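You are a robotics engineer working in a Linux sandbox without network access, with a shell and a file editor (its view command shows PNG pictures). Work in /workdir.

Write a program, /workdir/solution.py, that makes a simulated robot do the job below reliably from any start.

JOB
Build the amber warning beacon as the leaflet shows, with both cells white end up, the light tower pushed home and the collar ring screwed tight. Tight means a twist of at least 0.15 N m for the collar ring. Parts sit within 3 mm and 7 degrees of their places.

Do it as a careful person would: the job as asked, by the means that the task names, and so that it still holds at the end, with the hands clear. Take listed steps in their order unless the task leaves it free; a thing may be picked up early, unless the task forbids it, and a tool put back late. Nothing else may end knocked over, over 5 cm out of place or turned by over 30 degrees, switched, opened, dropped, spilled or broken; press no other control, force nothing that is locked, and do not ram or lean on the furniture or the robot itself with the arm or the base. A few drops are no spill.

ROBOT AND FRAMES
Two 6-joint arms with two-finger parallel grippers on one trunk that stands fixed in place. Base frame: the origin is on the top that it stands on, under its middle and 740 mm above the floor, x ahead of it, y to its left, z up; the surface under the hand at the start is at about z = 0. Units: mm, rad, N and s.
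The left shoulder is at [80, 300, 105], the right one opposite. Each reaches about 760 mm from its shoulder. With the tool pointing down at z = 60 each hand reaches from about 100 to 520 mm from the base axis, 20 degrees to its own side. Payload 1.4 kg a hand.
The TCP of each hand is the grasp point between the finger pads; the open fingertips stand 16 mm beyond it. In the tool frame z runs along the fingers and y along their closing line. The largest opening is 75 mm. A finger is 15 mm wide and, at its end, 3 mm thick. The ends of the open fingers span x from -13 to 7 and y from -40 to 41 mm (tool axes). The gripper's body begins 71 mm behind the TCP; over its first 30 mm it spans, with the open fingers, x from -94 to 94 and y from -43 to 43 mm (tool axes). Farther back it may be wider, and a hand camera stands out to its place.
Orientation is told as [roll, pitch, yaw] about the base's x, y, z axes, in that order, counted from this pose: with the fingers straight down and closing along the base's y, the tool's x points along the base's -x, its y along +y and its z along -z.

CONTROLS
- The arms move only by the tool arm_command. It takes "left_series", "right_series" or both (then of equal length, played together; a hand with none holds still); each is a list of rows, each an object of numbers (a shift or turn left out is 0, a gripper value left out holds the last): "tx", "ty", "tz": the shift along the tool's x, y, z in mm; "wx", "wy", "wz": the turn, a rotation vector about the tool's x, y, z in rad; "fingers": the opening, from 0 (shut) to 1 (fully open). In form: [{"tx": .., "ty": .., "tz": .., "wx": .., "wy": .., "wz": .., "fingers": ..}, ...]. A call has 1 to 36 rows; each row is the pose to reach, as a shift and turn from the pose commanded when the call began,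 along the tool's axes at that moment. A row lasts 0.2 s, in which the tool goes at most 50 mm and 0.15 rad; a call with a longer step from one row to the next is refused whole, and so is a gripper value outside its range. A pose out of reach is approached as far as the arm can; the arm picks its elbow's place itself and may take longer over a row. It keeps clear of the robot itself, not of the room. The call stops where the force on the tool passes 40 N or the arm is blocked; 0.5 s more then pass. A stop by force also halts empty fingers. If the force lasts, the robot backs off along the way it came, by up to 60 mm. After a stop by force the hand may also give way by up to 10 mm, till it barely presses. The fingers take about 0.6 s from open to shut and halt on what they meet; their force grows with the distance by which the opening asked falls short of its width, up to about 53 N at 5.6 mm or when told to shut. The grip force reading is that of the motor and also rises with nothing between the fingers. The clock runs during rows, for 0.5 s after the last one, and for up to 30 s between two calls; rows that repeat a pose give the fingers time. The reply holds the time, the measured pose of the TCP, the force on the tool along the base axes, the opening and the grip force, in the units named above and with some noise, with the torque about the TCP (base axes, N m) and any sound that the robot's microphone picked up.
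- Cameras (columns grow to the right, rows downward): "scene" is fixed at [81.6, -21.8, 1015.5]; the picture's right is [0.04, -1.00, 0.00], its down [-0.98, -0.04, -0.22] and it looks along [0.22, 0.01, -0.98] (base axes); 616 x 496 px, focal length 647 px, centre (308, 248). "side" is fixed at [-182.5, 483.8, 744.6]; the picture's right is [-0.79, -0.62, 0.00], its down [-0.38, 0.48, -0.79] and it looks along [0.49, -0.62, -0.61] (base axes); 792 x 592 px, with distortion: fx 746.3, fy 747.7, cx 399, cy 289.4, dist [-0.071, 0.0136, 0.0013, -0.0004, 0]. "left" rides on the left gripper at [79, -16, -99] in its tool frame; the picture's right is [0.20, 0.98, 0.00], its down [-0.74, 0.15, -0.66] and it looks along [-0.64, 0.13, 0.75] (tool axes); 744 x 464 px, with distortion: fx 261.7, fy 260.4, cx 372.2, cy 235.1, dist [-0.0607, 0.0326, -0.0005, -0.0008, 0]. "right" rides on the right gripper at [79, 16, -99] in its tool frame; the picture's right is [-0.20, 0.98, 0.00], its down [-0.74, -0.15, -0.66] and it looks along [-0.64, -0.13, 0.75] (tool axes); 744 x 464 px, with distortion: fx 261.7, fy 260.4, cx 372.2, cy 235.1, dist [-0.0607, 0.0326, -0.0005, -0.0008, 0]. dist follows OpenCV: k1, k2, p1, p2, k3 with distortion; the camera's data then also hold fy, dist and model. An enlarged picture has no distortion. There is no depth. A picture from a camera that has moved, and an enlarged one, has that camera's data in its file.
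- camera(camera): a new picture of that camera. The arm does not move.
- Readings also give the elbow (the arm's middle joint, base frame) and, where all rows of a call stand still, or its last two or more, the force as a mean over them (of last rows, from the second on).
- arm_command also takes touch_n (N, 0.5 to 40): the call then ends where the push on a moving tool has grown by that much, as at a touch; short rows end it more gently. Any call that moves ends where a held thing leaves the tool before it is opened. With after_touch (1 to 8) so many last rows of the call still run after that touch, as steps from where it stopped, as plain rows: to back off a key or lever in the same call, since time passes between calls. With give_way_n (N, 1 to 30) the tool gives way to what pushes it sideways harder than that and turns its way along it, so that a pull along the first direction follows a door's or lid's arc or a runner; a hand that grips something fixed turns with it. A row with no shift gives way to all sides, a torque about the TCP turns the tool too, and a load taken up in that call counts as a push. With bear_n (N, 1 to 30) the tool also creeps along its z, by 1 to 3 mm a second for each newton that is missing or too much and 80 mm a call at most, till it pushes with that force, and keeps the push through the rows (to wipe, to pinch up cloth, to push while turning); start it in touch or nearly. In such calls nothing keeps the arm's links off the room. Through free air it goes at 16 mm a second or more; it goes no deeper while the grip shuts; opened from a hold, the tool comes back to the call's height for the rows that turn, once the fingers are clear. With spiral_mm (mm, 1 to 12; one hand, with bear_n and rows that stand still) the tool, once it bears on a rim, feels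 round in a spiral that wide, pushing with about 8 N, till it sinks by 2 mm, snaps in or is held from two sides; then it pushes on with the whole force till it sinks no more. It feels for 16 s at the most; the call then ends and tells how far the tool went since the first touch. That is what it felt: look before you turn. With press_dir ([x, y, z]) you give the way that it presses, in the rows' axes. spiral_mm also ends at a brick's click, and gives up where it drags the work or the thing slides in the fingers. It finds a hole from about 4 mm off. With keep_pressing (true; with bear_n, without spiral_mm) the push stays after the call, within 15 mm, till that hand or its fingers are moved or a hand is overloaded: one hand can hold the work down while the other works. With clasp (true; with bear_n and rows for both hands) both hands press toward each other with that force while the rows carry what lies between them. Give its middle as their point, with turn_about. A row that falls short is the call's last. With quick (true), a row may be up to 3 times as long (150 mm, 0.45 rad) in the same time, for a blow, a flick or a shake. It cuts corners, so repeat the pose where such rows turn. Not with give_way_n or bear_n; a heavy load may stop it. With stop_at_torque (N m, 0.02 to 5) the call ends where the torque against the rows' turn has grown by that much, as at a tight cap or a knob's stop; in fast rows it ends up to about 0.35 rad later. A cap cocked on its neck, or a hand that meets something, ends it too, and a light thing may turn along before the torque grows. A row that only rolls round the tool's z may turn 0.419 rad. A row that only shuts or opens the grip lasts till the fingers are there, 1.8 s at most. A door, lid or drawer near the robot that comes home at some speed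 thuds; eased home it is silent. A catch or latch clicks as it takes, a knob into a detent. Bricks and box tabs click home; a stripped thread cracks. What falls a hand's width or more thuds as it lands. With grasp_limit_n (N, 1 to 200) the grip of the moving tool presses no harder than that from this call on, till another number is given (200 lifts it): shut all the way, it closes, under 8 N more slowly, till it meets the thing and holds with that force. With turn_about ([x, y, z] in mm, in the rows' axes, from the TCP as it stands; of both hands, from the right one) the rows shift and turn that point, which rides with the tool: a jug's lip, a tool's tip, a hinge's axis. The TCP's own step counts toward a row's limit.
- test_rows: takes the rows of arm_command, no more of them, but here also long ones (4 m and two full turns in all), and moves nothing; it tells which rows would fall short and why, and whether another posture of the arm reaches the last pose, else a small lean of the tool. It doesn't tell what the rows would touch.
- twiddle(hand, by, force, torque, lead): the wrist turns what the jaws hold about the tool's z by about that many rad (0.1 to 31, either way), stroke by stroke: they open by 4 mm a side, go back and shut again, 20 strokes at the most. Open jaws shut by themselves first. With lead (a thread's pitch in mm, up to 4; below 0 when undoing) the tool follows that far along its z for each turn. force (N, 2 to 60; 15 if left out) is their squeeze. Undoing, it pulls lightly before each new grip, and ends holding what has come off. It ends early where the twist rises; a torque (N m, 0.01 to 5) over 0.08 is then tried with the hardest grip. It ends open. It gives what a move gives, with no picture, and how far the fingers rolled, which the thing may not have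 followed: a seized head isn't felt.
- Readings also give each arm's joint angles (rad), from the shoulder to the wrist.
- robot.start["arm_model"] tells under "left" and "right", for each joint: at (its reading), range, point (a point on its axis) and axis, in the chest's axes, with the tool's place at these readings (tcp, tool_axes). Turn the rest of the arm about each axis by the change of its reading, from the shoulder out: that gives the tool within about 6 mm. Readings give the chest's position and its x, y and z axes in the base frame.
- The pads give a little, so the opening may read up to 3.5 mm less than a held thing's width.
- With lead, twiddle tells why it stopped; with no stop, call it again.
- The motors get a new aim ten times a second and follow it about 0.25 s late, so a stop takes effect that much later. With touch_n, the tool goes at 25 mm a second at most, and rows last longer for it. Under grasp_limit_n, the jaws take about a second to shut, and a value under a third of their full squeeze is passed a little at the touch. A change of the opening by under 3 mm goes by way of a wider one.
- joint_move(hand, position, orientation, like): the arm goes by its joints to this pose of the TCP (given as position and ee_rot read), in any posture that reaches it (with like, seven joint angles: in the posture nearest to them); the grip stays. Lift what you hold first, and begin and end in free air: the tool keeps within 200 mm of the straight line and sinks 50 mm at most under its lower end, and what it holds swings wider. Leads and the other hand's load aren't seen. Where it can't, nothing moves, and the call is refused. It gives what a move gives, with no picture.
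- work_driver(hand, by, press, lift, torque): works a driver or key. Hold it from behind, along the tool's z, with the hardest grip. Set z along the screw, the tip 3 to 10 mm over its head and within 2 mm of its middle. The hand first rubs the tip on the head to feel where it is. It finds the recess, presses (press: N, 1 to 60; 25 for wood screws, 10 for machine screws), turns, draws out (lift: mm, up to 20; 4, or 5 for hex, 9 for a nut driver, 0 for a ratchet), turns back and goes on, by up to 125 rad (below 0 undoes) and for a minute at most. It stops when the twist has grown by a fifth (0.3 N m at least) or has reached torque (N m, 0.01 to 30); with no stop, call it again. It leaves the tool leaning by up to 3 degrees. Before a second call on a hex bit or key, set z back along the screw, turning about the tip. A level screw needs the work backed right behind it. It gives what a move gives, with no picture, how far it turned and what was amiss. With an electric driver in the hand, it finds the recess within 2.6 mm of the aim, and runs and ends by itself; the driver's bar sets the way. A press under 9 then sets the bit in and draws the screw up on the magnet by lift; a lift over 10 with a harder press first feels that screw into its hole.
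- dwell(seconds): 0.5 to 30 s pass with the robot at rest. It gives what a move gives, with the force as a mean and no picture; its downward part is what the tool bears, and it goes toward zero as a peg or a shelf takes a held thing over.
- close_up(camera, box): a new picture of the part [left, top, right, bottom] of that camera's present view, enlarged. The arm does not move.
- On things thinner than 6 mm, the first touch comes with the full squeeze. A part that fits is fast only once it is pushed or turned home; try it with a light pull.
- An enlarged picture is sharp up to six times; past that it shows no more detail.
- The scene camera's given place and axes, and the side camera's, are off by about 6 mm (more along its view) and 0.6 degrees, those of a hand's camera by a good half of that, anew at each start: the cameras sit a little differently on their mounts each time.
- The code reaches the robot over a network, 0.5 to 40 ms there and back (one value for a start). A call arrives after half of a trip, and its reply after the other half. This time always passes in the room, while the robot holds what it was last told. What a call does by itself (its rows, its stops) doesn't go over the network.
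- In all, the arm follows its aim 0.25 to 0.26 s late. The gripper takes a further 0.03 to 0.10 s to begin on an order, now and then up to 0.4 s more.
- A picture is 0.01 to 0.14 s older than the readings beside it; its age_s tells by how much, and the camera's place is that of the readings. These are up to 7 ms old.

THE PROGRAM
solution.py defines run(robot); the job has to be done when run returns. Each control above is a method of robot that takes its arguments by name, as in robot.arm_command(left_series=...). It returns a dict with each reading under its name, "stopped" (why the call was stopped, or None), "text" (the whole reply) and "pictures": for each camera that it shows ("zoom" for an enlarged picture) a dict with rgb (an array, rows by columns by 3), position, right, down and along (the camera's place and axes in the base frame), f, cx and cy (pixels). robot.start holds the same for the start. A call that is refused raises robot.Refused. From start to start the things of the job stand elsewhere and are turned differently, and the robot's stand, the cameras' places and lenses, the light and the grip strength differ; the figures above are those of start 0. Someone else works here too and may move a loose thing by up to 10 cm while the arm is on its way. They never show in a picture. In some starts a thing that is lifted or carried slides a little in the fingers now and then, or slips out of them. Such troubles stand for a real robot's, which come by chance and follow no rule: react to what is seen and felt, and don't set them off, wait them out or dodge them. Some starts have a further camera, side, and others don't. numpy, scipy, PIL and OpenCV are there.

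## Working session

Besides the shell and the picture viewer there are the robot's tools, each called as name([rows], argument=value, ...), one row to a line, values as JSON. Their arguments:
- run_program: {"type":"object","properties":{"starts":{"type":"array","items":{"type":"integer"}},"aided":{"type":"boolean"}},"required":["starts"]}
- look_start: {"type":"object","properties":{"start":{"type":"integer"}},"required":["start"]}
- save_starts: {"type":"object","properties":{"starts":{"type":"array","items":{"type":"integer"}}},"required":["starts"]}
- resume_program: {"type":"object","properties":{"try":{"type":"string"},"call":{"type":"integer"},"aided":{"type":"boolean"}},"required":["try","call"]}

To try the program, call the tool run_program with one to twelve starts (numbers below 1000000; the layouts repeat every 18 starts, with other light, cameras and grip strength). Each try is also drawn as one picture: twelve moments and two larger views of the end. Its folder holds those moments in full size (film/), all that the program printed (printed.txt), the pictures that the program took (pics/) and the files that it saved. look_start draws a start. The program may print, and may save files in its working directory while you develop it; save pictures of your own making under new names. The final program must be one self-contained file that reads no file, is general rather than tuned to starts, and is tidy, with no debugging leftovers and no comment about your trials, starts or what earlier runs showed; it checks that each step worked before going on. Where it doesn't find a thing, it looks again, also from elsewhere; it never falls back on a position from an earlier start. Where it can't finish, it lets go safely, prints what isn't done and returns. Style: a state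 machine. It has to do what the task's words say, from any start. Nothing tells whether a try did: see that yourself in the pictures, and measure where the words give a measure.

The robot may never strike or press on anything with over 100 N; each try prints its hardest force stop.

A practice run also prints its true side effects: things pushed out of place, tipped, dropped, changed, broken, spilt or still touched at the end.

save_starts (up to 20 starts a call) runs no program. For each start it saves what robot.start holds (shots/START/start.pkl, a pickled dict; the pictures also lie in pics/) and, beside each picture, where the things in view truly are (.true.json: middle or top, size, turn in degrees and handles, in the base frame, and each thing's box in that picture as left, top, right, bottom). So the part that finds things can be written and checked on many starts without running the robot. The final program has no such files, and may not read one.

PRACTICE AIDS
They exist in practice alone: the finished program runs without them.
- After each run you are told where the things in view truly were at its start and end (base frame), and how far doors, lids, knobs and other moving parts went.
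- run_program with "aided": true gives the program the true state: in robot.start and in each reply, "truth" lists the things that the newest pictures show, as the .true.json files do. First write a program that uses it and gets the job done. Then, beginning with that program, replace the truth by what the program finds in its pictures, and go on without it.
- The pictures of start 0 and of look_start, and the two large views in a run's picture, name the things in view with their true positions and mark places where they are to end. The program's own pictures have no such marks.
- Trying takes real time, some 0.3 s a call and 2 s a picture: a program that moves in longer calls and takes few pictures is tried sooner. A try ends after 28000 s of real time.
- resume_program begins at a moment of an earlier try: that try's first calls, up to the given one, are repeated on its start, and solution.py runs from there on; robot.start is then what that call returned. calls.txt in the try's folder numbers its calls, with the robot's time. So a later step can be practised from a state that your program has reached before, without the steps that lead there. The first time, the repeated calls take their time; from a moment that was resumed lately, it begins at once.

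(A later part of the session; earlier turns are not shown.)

```bash
cd /workdir && awk -F'[][ ]' '$2>=139 && $2<=150' runs/042_start152/log.txt | cut -c1-420; echo ......; awk -F'[][ ]' '$2>=214 && $2<=300' runs/042_start152/log.txt | cut -c1-220
```

```text
[139 206s]    arm r 1 {'grasp_limit_n': 200} F [-0.2, 0.3, 1.3] T [0.03, -0.02, -0.02] w 19.4 0.1  
[140 207s]    arm r 2  F [0.1, -1.2, -1.1] T [-0.01, 0.0, -0.01] w 19.4 0.1  
[140 207s] STATE 140 check
[140 207s] == CHECK cell
[140 207s] INSPECT base cell
[141 208s]    arm r 3  F [-0.8, -0.1, 0.1] T [-0.03, 0.02, 0.0] w 74.5 0.0  
[142 208s] look base q 0.73 n 250 moved [ 0.18 -1.12  0.28] [-0.1  0.  -0.6] sd [2.4 2.4 1.5] -> [ 265.6 -196.6    0.3] yaw -4.4 tilt 0.1
[142 208s] look cell q 0.92 n 76 moved [ 0.09  0.03 -0.46] [ 0.1 -0.1  0.1] sd [1. 1. 2.] -> [ 256.6 -195.8   38.3] yaw -4.3 tilt 0.0
[142 208s] STATE 142 fetch
[142 208s] == FETCH board
[142 208s] DIRECT board
[142 208s] direct => (np.float64(1.15), ('right', [0, 0], 'skew 0', 0, False)) cpu 0.4
[142 208s] PICK right board 
[143 214s]    arm r 22  F [-0.4, 0.0, 0.6] T [-0.02, 0.02, 0.02] w 28.1 0.1  right hand out of reach, approached as far as the arm can: row 21 (row 21: the arm would meet the robot's body; short by 6.0 mm and 0.0 rad)
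[143 214s] !! SETBACK fetch the right arm did not get there: it fell short | sweep:776 < travel:1118 < surround:1834 < pick:1848
[143 214s] == RECOVER board
[143 214s] STATE 143 fetch
[143 214s] == FETCH board
[143 214s] DIRECT board
[143 214s] direct => (np.float64(2.1), ('right', [0, 0], 'skew 0', 0, False)) cpu 0.4
[143 214s] PICK right board 
[144 216s]    arm r 2  F [-0.4, 0.5, 0.5] T [0.02, 0.01, -0.05] w 28.1 0.0  
[145 216s] look board q 0.90 n 159 moved [ 0.73 -1.02  0.87] [-0.4  0.  -0.1] sd [1.8 1.8 1.6] -> [ 137.  -204.7    0.9] yaw 114.3 tilt 0.4
[146 217s]    arm r 2  F [-0.1, -0.1, 0.1] T [-0.05, 0.02, -0.04] w 28.1 0.0  
[147 217s] look board q 0.91 n 117 moved [ 0.15 -0.5   0.86] [-0.2 -0.   0.1] sd [1.5 1.5 1.5] -> [ 136.5 -204.4    0.9] yaw 114.4 tilt 0.2
[148 218s]    arm r 2  F [-0.4, -1.0, 0.1] T [-0.02, 0.06, 0.01] w 28.1 0.0  
[149 218s] look board q 0.90 n 104 moved [-0.12 -0.34  0.49] [-0.3 -0.1  0.2] sd [1.5 1.5 1.5] -> [ 136.3 -204.3    0.6] yaw 114.6 tilt 0.4
[150 220s]    arm r 2  F [0.9, -0.6, 0.7] T [0.01, -0.02, 0.02] w 16.2 0.1  
......
[214 303s] look seal q 0.99 n 146 moved [-0.38 -0.08  1.48] [ 1.3  0.6 -0. ] sd [1.6 1.6 1.7] -> [282.8 -22.5  24.8] yaw -0.9 tilt 0.3
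[215 305s]    arm r 2  F [1.2, 1.5, 2.8] T [-0.03, -0.02, -0.02] w 18.6 0.1  
[216 305s]    arm r 1  F [0.7, 1.1, 2.7] T [-0.08, 0.01, -0.01] w 18.6 0.2  
[217 306s]    arm r 1  F [0.9, 1.6, 3.8] T [-0.01, 0.0, 0.01] w 18.6 0.1  
[218 307s]    arm r 1  F [-0.9, -1.2, 1.6] T [-0.03, -0.03, -0.03] w 18.6 0.0  
[219 308s]    arm r 1  F [-1.3, -0.5, 2.4] T [-0.02, -0.06, -0.02] w 18.6 0.1  
[220 308s]    arm r 1  F [-0.4, 0.1, 4.0] T [-0.03, -0.03, -0.02] w 18.6 0.1  
[221 308s] look seal q 0.99 n 144 moved [ 0.63 -1.27  0.15] [ 0.6  0.4 -0. ] sd [1.5 1.5 1.6] -> [283.7 -23.8  24.2] yaw -0.6 tilt 0.2
[222 310s]    arm r 2  F [0.0, -0.2, 3.1] T [-0.01, -0.03, -0.03] w 9.0 0.1  
[223 311s]    arm r 1 {'grasp_limit_n': 15} F [-0.2, -0.4, 0.3] T [-0.01, 0.02, 0.0] w 0.0 40.5  
[224 312s]    arm r 1 {'grasp_limit_n': 200} F [-0.7, -0.8, -0.3] T [0.0, -0.01, -0.02] w 18.0 0.0  
[224 312s] !! SETBACK fetch the seal is not where it was expected | pick:1852 < g:2455 < carry_out:2273 < fetch:2262
[224 312s] == RECOVER seal
[225 313s]    arm r 2  F [-1.0, -1.3, -1.0] T [0.01, -0.07, 0.03] w 18.0 0.1  
[225 313s] == MEASURE seal
[225 313s] INSPECT seal
[226 314s]    arm r 3  F [-1.1, -0.1, -1.7] T [0.01, 0.0, -0.03] w 74.5 0.1  
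[227 314s] look seal q 0.22 n 38 moved [ 7.16 -2.75 -0.69] [-0.1  0.  -0. ] sd [12.3 12.1  1.5] -> [290.3 -25.6  24.3] yaw -0.4 tilt 0.1
[227 314s] look seal q 0.30 n 52 moved [15.18  4.07  0.58] [ 0.1 -0.  -0. ] sd [12.3 12.1  1.5] -> [298.4 -18.8   0.6] yaw -0.4 tilt 0.1
[227 314s] look seal q 0.29 n 50 moved [ 4.39  2.91 -0.81] [-0.2 -0.   0. ] sd [12.3 12.1  1.5] -> [287.6 -20.   15.2] yaw -0.4 tilt 0.2
[227 314s] look seal q 0.37 n 64 moved [-2.11 -0.75  1.95] [ -6.1 -14.4   0.9] sd [4. 4. 4.] -> [296.3 -19.5   2.5] yaw 0.5 tilt 15.6
[228 317s]    arm r 9  F [0.2, 0.3, -0.5] T [0.0, 0.0, -0.02] w 74.5 0.1  
[229 317s] look seal q 0.27 n 47 moved [2.15 1.09 0.66] [-0.  -0.2 -0. ] sd [12.6 12.4  1.6] -> [285.3 -21.8  25.7] yaw -0.4 tilt 0.2
[229 317s] look seal q 0.33 n 58 moved [9.98 1.65 0.76] [0. 0. 0.] sd [12.6 12.4  1.6] -> [293.2 -21.2   0.8] yaw -0.4 tilt 0.0
[229 317s] look seal q 0.31 n 54 moved [ 8.43 -1.84 -0.6 ] [-0.2 -0.1 -0. ] sd [12.6 12.4  1.6] -> [291.6 -24.7  15.4] yaw -0.4 tilt 0.2
[229 317s] look seal q 0.34 n 59 moved [-1.7  -0.64  4.47] [ 2.2 -0.2 -0. ] sd [4. 4. 4.] -> [291.5 -21.9   5.2] yaw -0.4 tilt 2.2
[230 322s]    arm r 15  F [1.2, -0.3, 1.0] T [-0.04, 0.01, 0.0] w 74.5 0.0  
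[231 322s] look seal q 0.29 n 51 moved [ 2.84 -4.61  0.92] [-0.2 -0.3 -0. ] sd [13.4 13.2  1.9] -> [286.  -27.5  25.9] yaw -0.4 tilt 0.3
[231 322s] look seal q 0.25 n 44 moved [ 6.99 10.21 -0.24] [-0.2  0.  -0. ] sd [13.4 13.2  1.9] -> [290.2 -12.7  -0.2] yaw -0.4 tilt 0.2
[231 322s] look seal q 0.27 n 46 moved [ 0.68 -0.2   0.51] [-0.1  0.  -0. ] sd [13.4 13.2  1.9] -> [283.9 -23.1  16.5] yaw -0.4 tilt 0.1
[231 322s] look seal q 0.82 n 142 moved [-0.89  4.62 -1.09] [-18.4  -4.6   0.5] sd [4. 4. 4.] -> [285.1 -22.9  24.8] yaw 0.2 tilt 19.2
[232 322s] == MEASURE seal
[232 322s] INSPECT holder
[233 328s]    arm r 10  F [-1.6, -1.4, 0.6] T [0.04, 0.0, 0.0] w 74.5 0.0  
[234 328s] look holder q 1.00 n 107 moved [ 1.5  -1.18 -0.22] [ 0.1 -0.  -0.2] sd [12.2 12.1  1.5] -> [289.5 -28.4  -0.2] yaw -2.9 tilt 0.1
[234 328s] STATE 234 unseat
[234 328s] == UNSEAT seal
[234 328s] UNSEATING seal
[234 328s] unseating => ('right', [1.83, 0.0], 'skew 0', 0.0, '[369.3 -32.5  25. ] yaw 0.2 tilt 19.2') cpu 0.6
[234 328s] UNSEAT right seal  
[235 332s]    arm r 14  F [-0.1, 0.8, 0.1] T [-0.01, 0.0, 0.01] w 63.5 0.1  
[236 332s] look seal q 0.99 n 170 moved [ 0.06 -0.28 -0.13] [ 0.2  0.1 -0. ] sd [1.6 1.7 2. ] -> [285.2 -23.1  24.7] yaw 0.1 tilt 19.0
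[237 334s]    arm r 3  F [-0.1, -0.9, -0.2] T [0.01, 0.02, 0.03] w 63.5 0.1  
[238 334s] look seal q 0.99 n 154 moved [ 0.16 -0.32 -0.51] [ 0.2  0.1 -0. ] sd [1.5 1.5 1.6] -> [285.3 -23.3  24.2] yaw 0.1 tilt 18.9
[239 335s]    arm r 2  F [0.1, 0.2, 0.2] T [-0.02, -0.01, 0.02] w 63.5 0.0  
[240 335s] look seal q 0.97 n 149 moved [-0.08 -0.14 -0.  ] [-0.  0. -0.] sd [1.5 1.5 1.5] -> [285.1 -23.1  24.5] yaw 0.1 tilt 19.0
[241 336s]    arm r 2  F [1.3, 0.4, 0.8] T [0.0, -0.01, 0.0] w 54.5 0.3  
[242 337s]    arm r 1  F [0.4, -0.3, -0.7] T [-0.05, -0.03, 0.0] w 49.3 3.1  
[243 338s]    arm r 1  F [-0.1, 0.1, -0.4] T [0.01, -0.01, -0.01] w 49.3 3.2  
[244 339s]    arm r 1  F [-0.2, 0.8, 0.0] T [-0.04, 0.0, -0.04] w 49.3 3.4  
[245 340s]    arm r 2  F [-0.2, 0.1, -0.3] T [0.0, 0.0, -0.03] w 54.2 0.0  
[246 341s]    arm r 1  F [-0.3, -0.2, -0.6] T [0.0, 0.06, -0.02] w 49.3 1.0  
[247 342s]    arm r 1  F [0.0, 0.3, -0.4] T [-0.02, 0.0, -0.01] w 49.3 0.2  
[248 342s]    arm r 1  F [-0.4, -0.5, 0.4] T [0.0, 0.03, -0.02] w 49.3 0.8  
[249 343s]    arm r 1  F [-1.0, -1.4, -0.6] T [0.01, 0.0, -0.05] w 49.3 0.1  
[250 344s]    arm r 4  F [-0.8, -0.4, -0.8] T [-0.01, 0.02, -0.02] w 49.3 0.0  
[251 345s]    arm r 2  F [0.0, 0.3, 0.0] T [0.01, 0.0, -0.01] w 49.3 0.1  
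[252 346s]    arm r 2  F [-0.2, -0.5, 0.5] T [0.02, 0.0, 0.0] w 61.2 0.1  
[253 347s]    arm r 1 {'grasp_limit_n': 200} F [-0.5, -1.0, 0.3] T [0.02, 0.0, 0.02] w 61.2 0.1  
[254 348s]    arm r 1  F [-0.2, -0.7, 0.3] T [0.02, -0.03, 0.0] w 61.2 0.0  
[255 348s] look seal q 0.09 n 14 moved [-10.02   0.49  -0.5 ] [-0.1  0.1 -0. ] sd [12.2 12.2  1.5] -> [359.3 -32.   24.5] yaw -0.0 tilt 0.1
[255 348s] look seal q 0.00 n 0 moved [0. 0. 0.] [0. 0. 0.] sd [12.2 12.2  1.5] -> [369.3 -32.5   0. ] yaw 0.0 tilt 0.0
[255 348s] look seal q 0.09 n 12 moved [-35.06   8.77   0.18] [-0.  0. -0.] sd [12.2 12.2  1.5] -> [334.2 -23.7  16.2] yaw -0.0 tilt 0.0
[255 348s] look seal q 0.11 n 18 moved [ 0.12 -0.13  0.02] [-0.7  1.8 -0. ] sd [4. 4. 4.] -> [359.4 -32.1  24.5] yaw -0.0 tilt 2.1
[256 348s] look seal q 0.10 n 16 moved [-9.82  0.31 -0.27] [-0.1  0.1 -0. ] sd [12.2 12.2  1.5] -> [359.5 -32.2  24.7] yaw -0.0 tilt 0.1
[256 348s] look seal q 0.00 n 0 moved [0. 0. 0.] [0. 0. 0.] sd [12.2 12.2  1.5] -> [369.3 -32.5   0. ] yaw -0.0 tilt 0.0
[256 348s] look seal q 0.10 n 18 moved [-8.58  8.09 -0.22] [-0. -0. -0.] sd [12.2 12.2  1.5] -> [360.7 -24.4  15.8] yaw -0.0 tilt 0.0
[256 348s] look seal q 0.11 n 18 moved [-0.12 -0.04 -0.1 ] [-0.8  1.9 -0. ] sd [4. 4. 4.] -> [359.3 -32.2  24.6] yaw -0.0 tilt 2.2
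[256 348s] !! SETBACK unseat the seal has not come off its boss | unseat:1872 < g:2455 < unseat:2248 < g:2505
[256 348s] == RECOVER seal
[257 350s]    arm r 1  F [-0.9, -1.0, -0.6] T [0.03, -0.02, 0.01] w 61.2 0.0  
[257 350s] == MEASURE seal
[257 350s] INSPECT seal
[258 354s]    arm r 14  F [0.9, 1.2, 0.8] T [-0.02, 0.04, 0.0] w 75.1 0.0  
[259 354s] look seal q 0.47 n 82 moved [-1.53 -1.34  3.08] [ 0.1 -0.2  0. ] sd [12.2 12.1  1.5] -> [283.4 -23.9  28.1] yaw 0.1 tilt 0.2
[259 354s] look seal q 0.00 n 0 moved [0. 0. 0.] [0. 0. 0.] sd [12.2 12.1  1.5] -> [285.  -22.5   0. ] yaw 0.1 tilt 0.0
[259 354s] look seal q 0.56 n 42 moved [ 1.13 -0.01 -0.45] [-0.1 -0.1  0. ] sd [12.2 12.1  1.5] -> [286.1 -22.5  15.5] yaw 0.1 tilt 0.1
[259 354s] look seal q 0.84 n 112 moved [-1.42 -2.21  9.57] [-10.6  -5.4  -0.1] sd [4. 4. 4.] -> [284.7 -24.7  25.1] yaw -0.0 tilt 12.0
[260 354s] == MEASURE seal
[260 354s] INSPECT holder
[261 358s]    arm r 2  F [-0.3, -0.8, -0.9] T [-0.03, 0.03, -0.02] w 75.1 0.1  
[262 358s] look holder q 1.00 n 107 moved [ 0.4  -0.54 -0.03] [ 0.2 -0.  -0.2] sd [12.2 12.1  1.5] -> [288.7 -28.8  -0. ] yaw -2.4 tilt 0.2
[262 358s] STATE 262 unseat
[262 358s] == UNSEAT seal
[262 358s] UNSEATING seal
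[262 358s] unseating => ('right', [1.83, 0.0], 'skew 0', 0.0, '[368.6 -32.2  25. ] yaw -0.0 tilt 12.0') cpu 1.1
[262 358s] UNSEAT right seal  
[263 363s]    arm r 14  F [-0.7, 0.0, 1.5] T [-0.04, -0.01, 0.02] w 64.1 0.0  
[264 363s] look seal q 0.99 n 171 moved [ 0.79 -1.01  0.04] [ 0.   0.6 -0.1] sd [1.7 1.7 2.2] -> [285.5 -25.8  25.2] yaw -0.1 tilt 11.7
[265 364s]    arm r 1  F [-0.6, -0.8, 0.0] T [0.0, 0.03, 0.02] w 64.1 0.0  
[266 365s]    arm r 3  F [0.7, -0.1, 0.5] T [-0.02, -0.01, -0.05] w 64.1 0.0  
[267 365s] look seal q 0.99 n 171 moved [ 0.35 -0.78  0.06] [-0.1  0.2 -0. ] sd [1.5 1.5 1.6] -> [285.4 -25.9  25.1] yaw -0.1 tilt 11.6
[268 367s]    arm r 2  F [0.8, 2.1, 1.0] T [-0.02, 0.01, 0.01] w 64.1 0.1  
[269 367s]    arm r 1  F [-0.5, 0.3, 0.8] T [0.01, -0.01, 0.01] w 64.1 0.2  
[270 368s]    arm r 1  F [-0.1, 1.0, -0.3] T [0.02, -0.03, -0.03] w 64.1 0.0  
[271 369s]    arm r 1  F [-0.2, -0.4, -0.3] T [0.0, 0.01, 0.01] w 64.1 0.1  
[272 370s]    arm r 1  F [-0.3, -0.6, -0.5] T [0.01, -0.01, -0.04] w 64.1 0.1  
[273 370s]    arm r 1  F [-0.7, -0.3, -0.3] T [0.02, -0.01, -0.03] w 64.1 0.1  
[274 370s] look seal q 0.97 n 164 moved [ 0.06 -0.66  0.1 ] [-0.   0.1 -0. ] sd [1.5 1.5 1.5] -> [285.2 -26.   25.2] yaw -0.1 tilt 11.6
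[275 372s]    arm r 2  F [-0.3, -0.7, 0.7] T [0.0, 0.01, 0.05] w 53.9 0.1  
[276 373s]    arm r 1  F [-0.3, -0.4, 0.8] T [-0.03, 0.01, 0.0] w 49.3 1.3  
[277 374s]    arm r 1  F [0.0, -0.5, 0.9] T [0.01, -0.04, 0.01] w 49.3 1.0  
[278 374s]    arm r 1  F [0.4, -0.1, -0.3] T [-0.01, 0.04, 0.0] w 49.3 1.2  
[279 375s]    arm r 1  F [-0.5, -1.7, -0.9] T [0.05, -0.01, 0.04] w 49.0 0.6  
[280 376s]    arm r 4  F [-0.7, -0.7, -0.1] T [0.03, 0.0, -0.04] w 49.0 0.9  
[281 377s]    arm r 2  F [0.3, 0.9, -0.2] T [-0.02, 0.02, 0.0] w 49.0 0.5  
[282 378s]    arm r 2  F [-0.2, 0.5, 0.0] T [-0.02, 0.0, -0.02] w 61.2 0.1  
[283 379s]    arm r 1 {'grasp_limit_n': 200} F [0.0, -0.4, -0.1] T [0.01, -0.01, 0.0] w 61.2 0.1  
[284 380s]    arm r 1  F [-0.7, -0.5, -0.5] T [0.02, -0.01, 0.03] w 61.2 0.1  
[285 380s] look seal q 0.33 n 57 moved [ 4.7  -4.57  0.51] [ 0.  -0.2 -0. ] sd [12.2 12.2  1.5] -> [373.3 -36.8  25.5] yaw -0.0 tilt 0.2
[285 380s] look seal q 0.00 n 0 moved [0. 0. 0.] [0. 0. 0.] sd [12.2 12.2  1.5] -> [368.6 -32.2   0. ] yaw 0.0 tilt 0.0
[285 380s] look seal q 0.93 n 161 moved [2.23 0.25 0.76] [-0.1  0.1  0. ] sd [12.2 12.2  1.5] -> [370.8 -32.   16.8] yaw 0.0 tilt 0.1
[285 380s] STATE 285 fetch
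[285 380s] == FETCH seal
[285 380s] DIRECT seal
[285 380s] direct => (np.float64(0.81), ('right', [1, 0], 'skew 0', 22, False)) cpu 1.9
[285 380s] PICK right seal 
[286 386s]    arm r 15  F [1.9, 2.3, 0.3] T [-0.02, 0.02, 0.02] w 18.6 0.1  
[287 386s] look seal q 0.99 n 150 moved [-0.3  -0.15  1.43] [-0.1 -0.  -0. ] sd [1.6 1.6 1.5] -> [370.5 -31.9  17.5] yaw -1.2 tilt 0.0
[288 387s]    arm r 1  F [-2.3, -1.3, -0.9] T [0.03, 0.01, -0.03] w 18.6 0.1  
[289 388s]    arm r 1  F [1.6, 0.4, -0.1] T [-0.02, -0.01, -0.01] w 18.6 0.1  
[290 389s]    arm r 2  F [0.9, 0.8, 0.0] T [-0.03, -0.03, 0.02] w 18.6 0.0  
[291 389s] look seal q 0.99 n 146 moved [-0.37  0.28  0.64] [-0.1  0.1  0. ] sd [1.5 1.5 1.5] -> [370.4 -31.6  16.8] yaw -0.5 tilt 0.1
[292 390s]    arm r 3  F [0.7, -0.4, -0.2] T [-0.01, -0.02, 0.0] w 18.6 0.0  
[293 391s]    arm r 1  F [2.3, 2.1, -0.4] T [0.01, 0.0, 0.02] w 18.6 0.1  
[294 392s]    arm r 1  F [-0.4, -0.8, 0.4] T [-0.01, 0.0, 0.01] w 18.6 0.0  
[295 392s]    arm r 1  F [1.4, 1.7, 1.3] T [-0.06, 0.01, 0.02] w 18.6 0.1  
[296 393s]    arm r 1  F [-0.7, 0.0, -0.6] T [-0.02, 0.01, -0.01] w 18.6 0.0  
[297 394s]    arm r 1  F [0.4, 0.7, 1.1] T [-0.01, -0.01, -0.02] w 18.6 0.0  
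[298 394s] look seal q 1.00 n 144 moved [-0.93  0.61  0.35] [-0.1  0.1 -0. ] sd [1.5 1.5 1.5] -> [369.7 -31.1  16.5] yaw -0.5 tilt 0.1
[299 395s]    arm r 2  F [0.0, 0.0, 0.3] T [0.01, -0.02, -0.05] w 9.3 0.0  
[300 396s]    arm r 1 {'grasp_limit_n': 15} F [0.1, -1.8, -0.1] T [0.0, 0.0, -0.03] w 4.3 10.9  
```

```bash
cd /workdir && awk -F'[][ ]' '$2>=190 && $2<=202' runs/042_start163/log.txt | cut -c1-520; echo ......; awk -F'[][ ]' '$2>=368 && $2<=400' runs/042_start163/log.txt | cut -c1-260
```

```text
[190 294s]    arm l 32  F [1.3, -2.3, 1.3] T [0.04, 0.01, 0.03] w 74.9 0.0  
[190 294s] FIND_FINGERS
[191 294s] find_fingers => (2, '[ 3.43 -2.14  1.38] [ 0.  -0.2  0.1]') cpu 0.1
[192 294s] look tower q 0.80 n 70 moved [-20.42  -8.9   11.35] [ 0.1  2.9 -1.5] sd [22.2 17.7 18.8] -> [ 122.7 -248.1   18. ] yaw 156.0 tilt 91.2
[193 298s]    arm l 16  F [1.0, -1.1, 0.9] T [0.02, 0.03, -0.01] w 74.9 0.0  
[193 298s] FIND_FINGERS
[194 298s] find_fingers => (3, '[ 3.94 -2.31  1.7 ] [-0.1 -0.4  0.1]') cpu 0.1
[195 298s] look tower q 0.83 n 120 moved [-1.7   1.63  1.71] [-1.2 -0.9  0.7] sd [5.2 6.2 5.2] -> [ 141.4 -237.8    8.4] yaw 154.2 tilt 90.7
[195 298s] STATE 195 fetch
[195 298s] == FETCH tower
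[195 298s] DIRECT tower
[195 298s] direct => (inf, None) cpu 0.3
[195 298s] STAGED tower
[195 298s] staged => ('left', [0, -35], 'skew 0', 0.0, '[355.  -90.    6.7] yaw -130.0 tilt 90.0') cpu 0.4
[195 298s] PICK left tower 
[196 302s]    arm l 10  F [-0.7, 0.4, -0.2] T [-0.04, -0.02, 0.01] w 29.6 0.1  left hand out of reach, approached as far as the arm can: row 8 (row 8: the arm would meet the robot's body; short by 6.0 mm and 0.035 rad)
[196 302s] !! SETBACK fetch the left arm did not get there: it fell short | sweep:776 < travel:1118 < surround:1834 < pick:1848
[196 302s] == RECOVER tower
[196 302s] STATE 196 fetch
[196 302s] == FETCH tower
[196 302s] DIRECT tower
[196 302s] direct => (inf, None) cpu 0.4
[196 302s] STAGED tower
[196 302s] staged => ('left', [0, -35], 'skew 0', 0.0, '[355.  -90.    6.7] yaw -130.0 tilt 90.0') cpu 0.4
[196 302s] PICK left tower 
[197 304s]    arm l 3  F [0.5, 0.7, -0.1] T [0.01, 0.01, 0.0] w 29.6 0.1  left hand out of reach, approached as far as the arm can: row 1 (row 1: the arm would meet the robot's body; short by 12.0 mm and 0.052 rad)
[197 304s] !! SETBACK fetch the left arm did not get there: it fell short | sweep:776 < travel:1118 < surround:1834 < pick:1848
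[197 304s] == RECOVER tower
[197 304s] STATE 197 fetch
[197 304s] == FETCH tower
[197 304s] DIRECT tower
[197 304s] direct => (inf, None) cpu 0.3
[197 304s] STAGED tower
[197 304s] staged => ('left', [0, -35], 'skew 13', 0.0, '[355.  -90.    6.7] yaw -130.0 tilt 90.0') cpu 0.3
[197 304s] PICK left tower 
[198 306s]    arm l 7  F [-0.4, -0.7, 0.1] T [0.0, 0.01, -0.01] w 34.6 0.1  
[199 306s] look tower q 0.86 n 68 moved [3.64 1.99 0.39] [-0.1  0.6  0.3] sd [2.  2.1 1.8] -> [ 146.7 -237.4    7.1] yaw 155.8 tilt 90.3
[200 307s]    arm l 1  F [1.0, -2.8, 1.3] T [0.03, 0.0, 0.03] w 34.6 0.0  
[201 308s]    arm l 1  F [0.1, -0.2, -0.5] T [-0.03, 0.0, 0.01] w 34.6 0.0  
[202 309s]    arm l 1  F [0.4, 0.1, 0.2] T [-0.02, -0.04, 0.03] w 34.6 0.0  
......
[368 505s]    arm r 2  F [0.4, 0.3, -0.2] T [0.01, 0.02, 0.01] w 74.9 0.0  
[369 505s] look collar q 0.90 n 163 moved [-0.04 -0.09  0.38] [-0.3  0.1 -0. ] sd [1.5 1.5 1.5] -> [ 206.7 -329.8    0.4] yaw 2.0 tilt 0.4
[370 506s]    arm r 2  F [0.0, -0.3, 1.0] T [-0.01, 0.0, -0.02] w 74.9 0.0  
[371 506s] look collar q 0.87 n 159 moved [0.01 0.48 0.18] [-0.3  0.2 -0. ] sd [1.5 1.5 1.5] -> [ 206.8 -329.1    0.2] yaw 2.2 tilt 0.5
[372 508s]    arm r 2  F [-0.6, 0.2, 0.3] T [0.01, 0.02, -0.01] w 63.1 0.0  
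[373 509s]    arm r 1 {'grasp_limit_n': 20} F [-0.7, -0.7, 0.4] T [0.0, 0.01, -0.01] w 57.4 19.1  
[374 510s]    arm r 4  F [0.7, 0.3, -1.1] T [0.03, -0.02, 0.0] w 57.4 18.4  
[375 510s] look collar q 0.97 n 154 moved [ 0.36 -0.71 -1.18] [-0.6 -0.3  0. ] sd [1.4 2.2 2.5] -> [ 206.  -330.    22.1] yaw 2.6 tilt 0.8
[375 510s] STATE 375 fit
[375 510s] == FIT collar
[375 510s] INSERT right collar 1
[376 513s]    arm r 21  F [2.1, 0.7, 0.7] T [0.01, -0.01, -0.01] w 33.4 0.1 stopped in row 9 (right hand): the held thing left the tool; the commanded pose is now the measured one heard: thud | stopped in row 9 (right hand): the held thing left the tool; the c
[376 513s] !! SETBACK fit the right arm did not get there: stopped in row 9 (right hand): the held thing left the tool; the commanded pose is now the measured one | sweep:776 < travel:1118 < insert:1951 < g:2455
[376 513s] == RECOVER collar
[377 514s]    arm r 2  F [0.5, -0.3, 0.5] T [0.0, 0.03, -0.02] w 62.3 0.1  
[378 515s]    arm r 1 {'grasp_limit_n': 200} F [0.7, 0.8, 0.2] T [0.0, 0.01, 0.03] w 62.3 0.1  
[378 515s] == MEASURE collar
[378 515s] INSPECT collar
[379 517s]    arm r 8  F [0.2, -0.7, 0.7] T [0.01, -0.01, -0.01] w 74.9 0.0  
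[380 517s] look collar q 0.05 n 9 moved [  1.53 -13.59   0.06] [-0.  0. -0.] sd [12.2 12.1  1.5] -> [ 252.4 -323.1    0.1] yaw 23.3 tilt 0.1
[381 520s]    arm r 9  F [-0.2, 1.1, 1.0] T [0.0, -0.02, 0.02] w 74.9 0.2  
[382 520s] look collar q 0.04 n 8 moved [ 0.48 -3.33  0.21] [-0.1  0.1 -0. ] sd [12.5 12.4  1.6] -> [ 251.4 -312.8    0.2] yaw 23.3 tilt 0.2
[383 523s]    arm r 8  F [0.3, 1.4, 0.5] T [0.02, 0.0, -0.03] w 74.9 0.0  
[384 523s] look collar q 0.05 n 10 moved [-25.48   7.18   0.02] [0. 0. 0.] sd [13.3 13.2  1.8] -> [ 225.4 -302.3    0. ] yaw 23.3 tilt 0.0
[384 523s] !! SETBACK measure the collar is not where it was expected | inspect:1819 < g:2455 < measure:2225 < g:2505
[384 523s] == RECOVER collar
[384 523s] STATE 384 search
[384 523s] == SEARCH collar
[389 523s] scan scene cpu 1 found [] lost ['collar']
[391 528s]    arm r 13  F [-0.4, -2.1, -1.0] T [-0.01, -0.04, 0.03] w 74.9 0.2  
[396 528s] scan scene cpu 1 found [] lost ['collar']
[398 532s]    arm r 10  F [0.6, 0.9, 1.0] T [-0.06, 0.01, 0.01] w 74.9 0.0  
```

```bash
cd /workdir && awk -F'[][ ]' '$2>=188 && $2<=214' runs/042_start152/log.txt | cut -c1-200; grep 'look seal\|look holder' runs/042_start152/log.txt | head -12 | cut -c1-200
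```

```text
[188 269s] look base q 0.79 n 23 moved [ 0.22 -0.77  0.11] [-0.1 -0.  -0.3] sd [2.7 2.3 1.9] -> [ 265.5 -196.1    0.1] yaw -4.2 tilt 0.1
[188 269s] look board q 0.91 n 39 moved [0.26 0.16 0.61] [ 0.6 -0.2 -0.8] sd [1. 1. 2.] -> [ 265.7 -195.8   66.7] yaw -5.1 tilt 0.6
[188 269s] look tower q 0.71 n 44 moved [-0.1   1.05 -0.57] [-0.4 -0.2  0.1] sd [0.6 2.5 2.5] -> [ 266.7 -193.6   98.8] yaw 176.9 tilt 1.0
[188 269s]   off tower away 1.77 side -1.24 h 21.47 [0.1 0.5 1.8]
[189 271s]    arm r 1  F [1.1, -0.5, -0.3] T [-0.02, 0.03, -0.01] w 12.2 27.6  
[190 271s] look base q 0.81 n 22 moved [ 0.09 -0.12  0.31] [-0.1 -0.1 -0.1] sd [1.9 1.6 1.7] -> [ 265.4 -195.5    0.3] yaw -4.1 tilt 0.1
[190 271s] look board q 0.85 n 34 moved [ 0.36 -0.41  0.35] [-0.1  0.1 -1.1] sd [1. 1. 2.] -> [ 265.7 -195.8   66.7] yaw -5.2 tilt 0.3
[190 271s] look tower q 0.73 n 46 moved [-0.07 -1.37  0.49] [-2.4  0.4  0.1] sd [0.6 2.5 2.5] -> [ 266.1 -196.5   99.7] yaw 175.6 tilt 2.3
[190 271s]   off tower away 0.12 side -0.46 h 20.79 [-0.8  0.2  0.8]
[191 273s]    arm r 2  F [-0.6, 0.7, 0.2] T [-0.06, 0.02, 0.02] w 12.2 28.1  
[191 273s] ALIGN right tower 12.5 0.45
[192 273s] look base q 0.86 n 24 moved [-0.23  0.07  0.01] [ 0. -0.  0.] sd [1.7 1.6 1.7] -> [ 265.1 -195.3    0. ] yaw -4.0 tilt 0.0
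[192 273s] look board q 0.93 n 26 moved [ 0.21 -0.15  0.02] [ 0.6  0.3 -0.6] sd [1. 1. 2.] -> [ 265.3 -195.4   66. ] yaw -4.6 tilt 0.6
[192 273s] look tower q 0.65 n 41 moved [-0.02 -1.11  0.68] [-1.8  0.4  0.1] sd [0.6 2.5 2.5] -> [ 265.9 -196.9   92.7] yaw 174.8 tilt 2.1
[192 273s] look tower q 0.63 n 40 moved [-0.04 -0.25  0.32] [0.1 0.2 0.1] sd [4. 4. 4.] -> [ 265.8 -197.2   93. ] yaw 174.9 tilt 2.1
[192 273s]   off tower away -0.28 side -0.59 h 14.40 [-0.2 -0.2 -0.7]
[193 275s]    arm r 1  F [-0.4, -1.0, -0.2] T [0.05, -0.01, 0.04] w 12.2 28.0  
[194 275s] look base q 0.88 n 22 moved [-0.37  0.53  0.16] [ 0. -0.  0.] sd [1.7 1.5 1.7] -> [ 264.9 -194.8    0.2] yaw -4.0 tilt 0.0
[194 275s] look board q 0.88 n 29 moved [ 0.3  -0.33  0.1 ] [ 0.4 -0.4 -0.6] sd [1. 1. 2.] -> [ 265.2 -195.1   66.3] yaw -4.7 tilt 0.5
[194 275s] look tower q 0.69 n 43 moved [ 0.18 -0.13 -0.31] [-0.9 -0.2  0.1] sd [0.6 2.5 2.5] -> [ 264.6 -194.9   90.2] yaw 175.3 tilt 0.8
[194 275s]   off tower away 0.50 side 0.54 h 12.64 [ 0.5 -0.  -0.1]
[195 276s]    arm r 1  F [0.3, -1.0, -0.4] T [0.03, 0.01, 0.0] w 12.2 28.0  
[196 276s] look base q 0.81 n 22 moved [-0.13  0.17  0.16] [-0.   0.   0.1] sd [1.7 1.5 1.7] -> [ 265.1 -195.2    0.2] yaw -4.0 tilt 0.1
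[196 276s] look board q 0.91 n 29 moved [ 0.21 -0.28  0.2 ] [ 0.5 -0.3 -0.8] sd [1. 1. 2.] -> [ 265.4 -195.4   66.4] yaw -4.8 tilt 0.5
[196 276s] look tower q 0.77 n 48 moved [-0.    0.2  -0.63] [-0.9 -0.2  0.1] sd [0.6 2.5 2.5] -> [ 265.1 -195.    89.9] yaw 175.2 tilt 0.6
[196 276s]   off tower away 0.35 side 0.28 h 12.51 [ 0.5  0.2 -0.1]
[197 279s]    arm r 5  F [-0.6, -1.5, 2.8] T [-0.02, 0.0, 0.02] w 12.2 28.1  
[197 279s] PLUG right tower
[197 279s] PRESS_HOME right 
[198 280s]    arm r 3  F [-0.7, 0.3, 3.6] T [0.05, 0.06, 0.0] w 12.2 28.4  
[199 281s]    arm r 3  F [0.0, -0.3, 5.5] T [0.06, 0.0, -0.01] w 12.2 27.5  
[200 282s]    arm r 3  F [-0.3, -0.2, 6.8] T [0.09, -0.03, 0.05] w 12.2 27.6  
[201 283s]    arm r 3  F [0.6, 0.3, 8.5] T [0.09, -0.02, -0.04] w 12.2 27.3  heard: snap
[202 284s]    arm r 3  F [-0.1, -0.6, 14.3] T [0.13, -0.01, 0.03] w 12.2 27.8  
[203 286s]    arm r 4  F [-0.1, 0.4, 0.2] T [0.02, 0.03, -0.03] w 12.2 28.2  
[203 286s] press_home => True cpu 0.0
[204 287s]    arm r 2  F [-0.6, 0.0, 0.5] T [-0.01, 0.05, 0.02] w 17.1 0.0  
[205 287s]    arm r 1 {'grasp_limit_n': 200} F [0.0, 0.2, 0.0] T [-0.04, -0.02, 0.04] w 17.1 0.0  
[206 289s]    arm r 4  F [-0.8, -0.1, -0.4] T [-0.03, -0.05, 0.03] w 17.1 0.1  
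[206 289s] STATE 206 check
[206 289s] == CHECK tower
[206 289s] INSPECT base tower
[207 294s]    arm r 23  F [0.5, 0.0, -1.2] T [-0.01, 0.05, 0.01] w 75.1 0.2  
[208 294s] look base q 0.77 n 191 moved [0.25 0.27 0.44] [-0.1 -0.1 -0.4] sd [2.2 2.2 1.4] -> [ 265.5 -195.1    0.4] yaw -4.5 tilt 0.1
[208 294s] look tower q 0.82 n 65 moved [0.1  0.04 0.04] [-0.2  1.   0.5] sd [1. 1. 2.] -> [ 265.6 -194.9   78.1] yaw 176.1 tilt 1.0
[208 294s] STATE 208 fetch
[208 294s] == FETCH seal
[208 294s] DIRECT seal
[208 294s] direct => (np.float64(0.7), ('right', [1, 0], 'skew 0', 22, False)) cpu 2.6
[208 294s] PICK right seal 
[209 300s]    arm r 11  F [0.3, 0.1, 1.9] T [-0.03, -0.01, 0.04] w 18.6 0.1  
[210 300s] look seal q 0.34 n 52 moved [ 0.    2.17 -0.39] [0.1 0.2 0. ] sd [1.9 1.9 1.5] -> [286.3 -19.8  15.7] yaw -0.7 tilt 0.2
[210 300s] look seal q 0.78 n 119 moved [-3.05 -2.61  7.55] [-1.7 -0.8 -0.2] sd [4. 4. 4.] -> [283.2 -22.5  23.3] yaw -0.9 tilt 1.7
[211 302s]    arm r 1  F [-1.3, -2.0, -0.9] T [0.03, 0.01, 0.05] w 18.6 0.0  
[212 302s]    arm r 1  F [-1.1, -0.6, 0.5] T [0.03, 0.0, -0.01] w 18.6 0.1  
[213 303s]    arm r 2  F [-0.3, 0.4, 0.0] T [0.0, 0.02, -0.05] w 18.6 0.0  
[214 303s] look seal q 0.99 n 146 moved [-0.38 -0.08  1.48] [ 1.3  0.6 -0. ] sd [1.6 1.6 1.7] -> [282.8 -22.5  24.8] yaw -0.9 tilt 0.3
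[57 84s] look seal q 0.77 n 134 moved [ 2.71 -5.35  0.67] [-0.1  0.1 -0. ] sd [13.6 12.8  2. ] -> [286.6 -25.1  25.7] yaw -0.0 tilt 0.1
[57 84s] look seal q 0.20 n 34 moved [15.22  3.7   0.98] [ 0.1 -0.  -0. ] sd [13.6 12.8  2. ] -> [299.1 -16.1   1. ] yaw -0.0 tilt 0.1
[57 84s] look seal q 0.87 n 152 moved [ 3.01 -5.03  8.45] [ 0.3 -0.3  0. ] sd [13.6 12.8  2. ] -> [286.9 -24.8  24.4] yaw 0.0 tilt 0.5
[210 300s] look seal q 0.34 n 52 moved [ 0.    2.17 -0.39] [0.1 0.2 0. ] sd [1.9 1.9 1.5] -> [286.3 -19.8  15.7] yaw -0.7 tilt 0.2
[210 300s] look seal q 0.78 n 119 moved [-3.05 -2.61  7.55] [-1.7 -0.8 -0.2] sd [4. 4. 4.] -> [283.2 -22.5  23.3] yaw -0.9 tilt 1.7
[214 303s] look seal q 0.99 n 146 moved [-0.38 -0.08  1.48] [ 1.3  0.6 -0. ] sd [1.6 1.6 1.7] -> [282.8 -22.5  24.8] yaw -0.9 tilt 0.3
[221 308s] look seal q 0.99 n 144 moved [ 0.63 -1.27  0.15] [ 0.6  0.4 -0. ] sd [1.5 1.5 1.6] -> [283.7 -23.8  24.2] yaw -0.6 tilt 0.2
[227 314s] look seal q 0.22 n 38 moved [ 7.16 -2.75 -0.69] [-0.1  0.  -0. ] sd [12.3 12.1  1.5] -> [290.3 -25.6  24.3] yaw -0.4 tilt 0.1
[227 314s] look seal q 0.30 n 52 moved [15.18  4.07  0.58] [ 0.1 -0.  -0. ] sd [12.3 12.1  1.5] -> [298.4 -18.8   0.6] yaw -0.4 tilt 0.1
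[227 314s] look seal q 0.29 n 50 moved [ 4.39  2.91 -0.81] [-0.2 -0.   0. ] sd [12.3 12.1  1.5] -> [287.6 -20.   15.2] yaw -0.4 tilt 0.2
[227 314s] look seal q 0.37 n 64 moved [-2.11 -0.75  1.95] [ -6.1 -14.4   0.9] sd [4. 4. 4.] -> [296.3 -19.5   2.5] yaw 0.5 tilt 15.6
[229 317s] look seal q 0.27 n 47 moved [2.15 1.09 0.66] [-0.  -0.2 -0. ] sd [12.6 12.4  1.6] -> [285.3 -21.8  25.7] yaw -0.4 tilt 0.2
```

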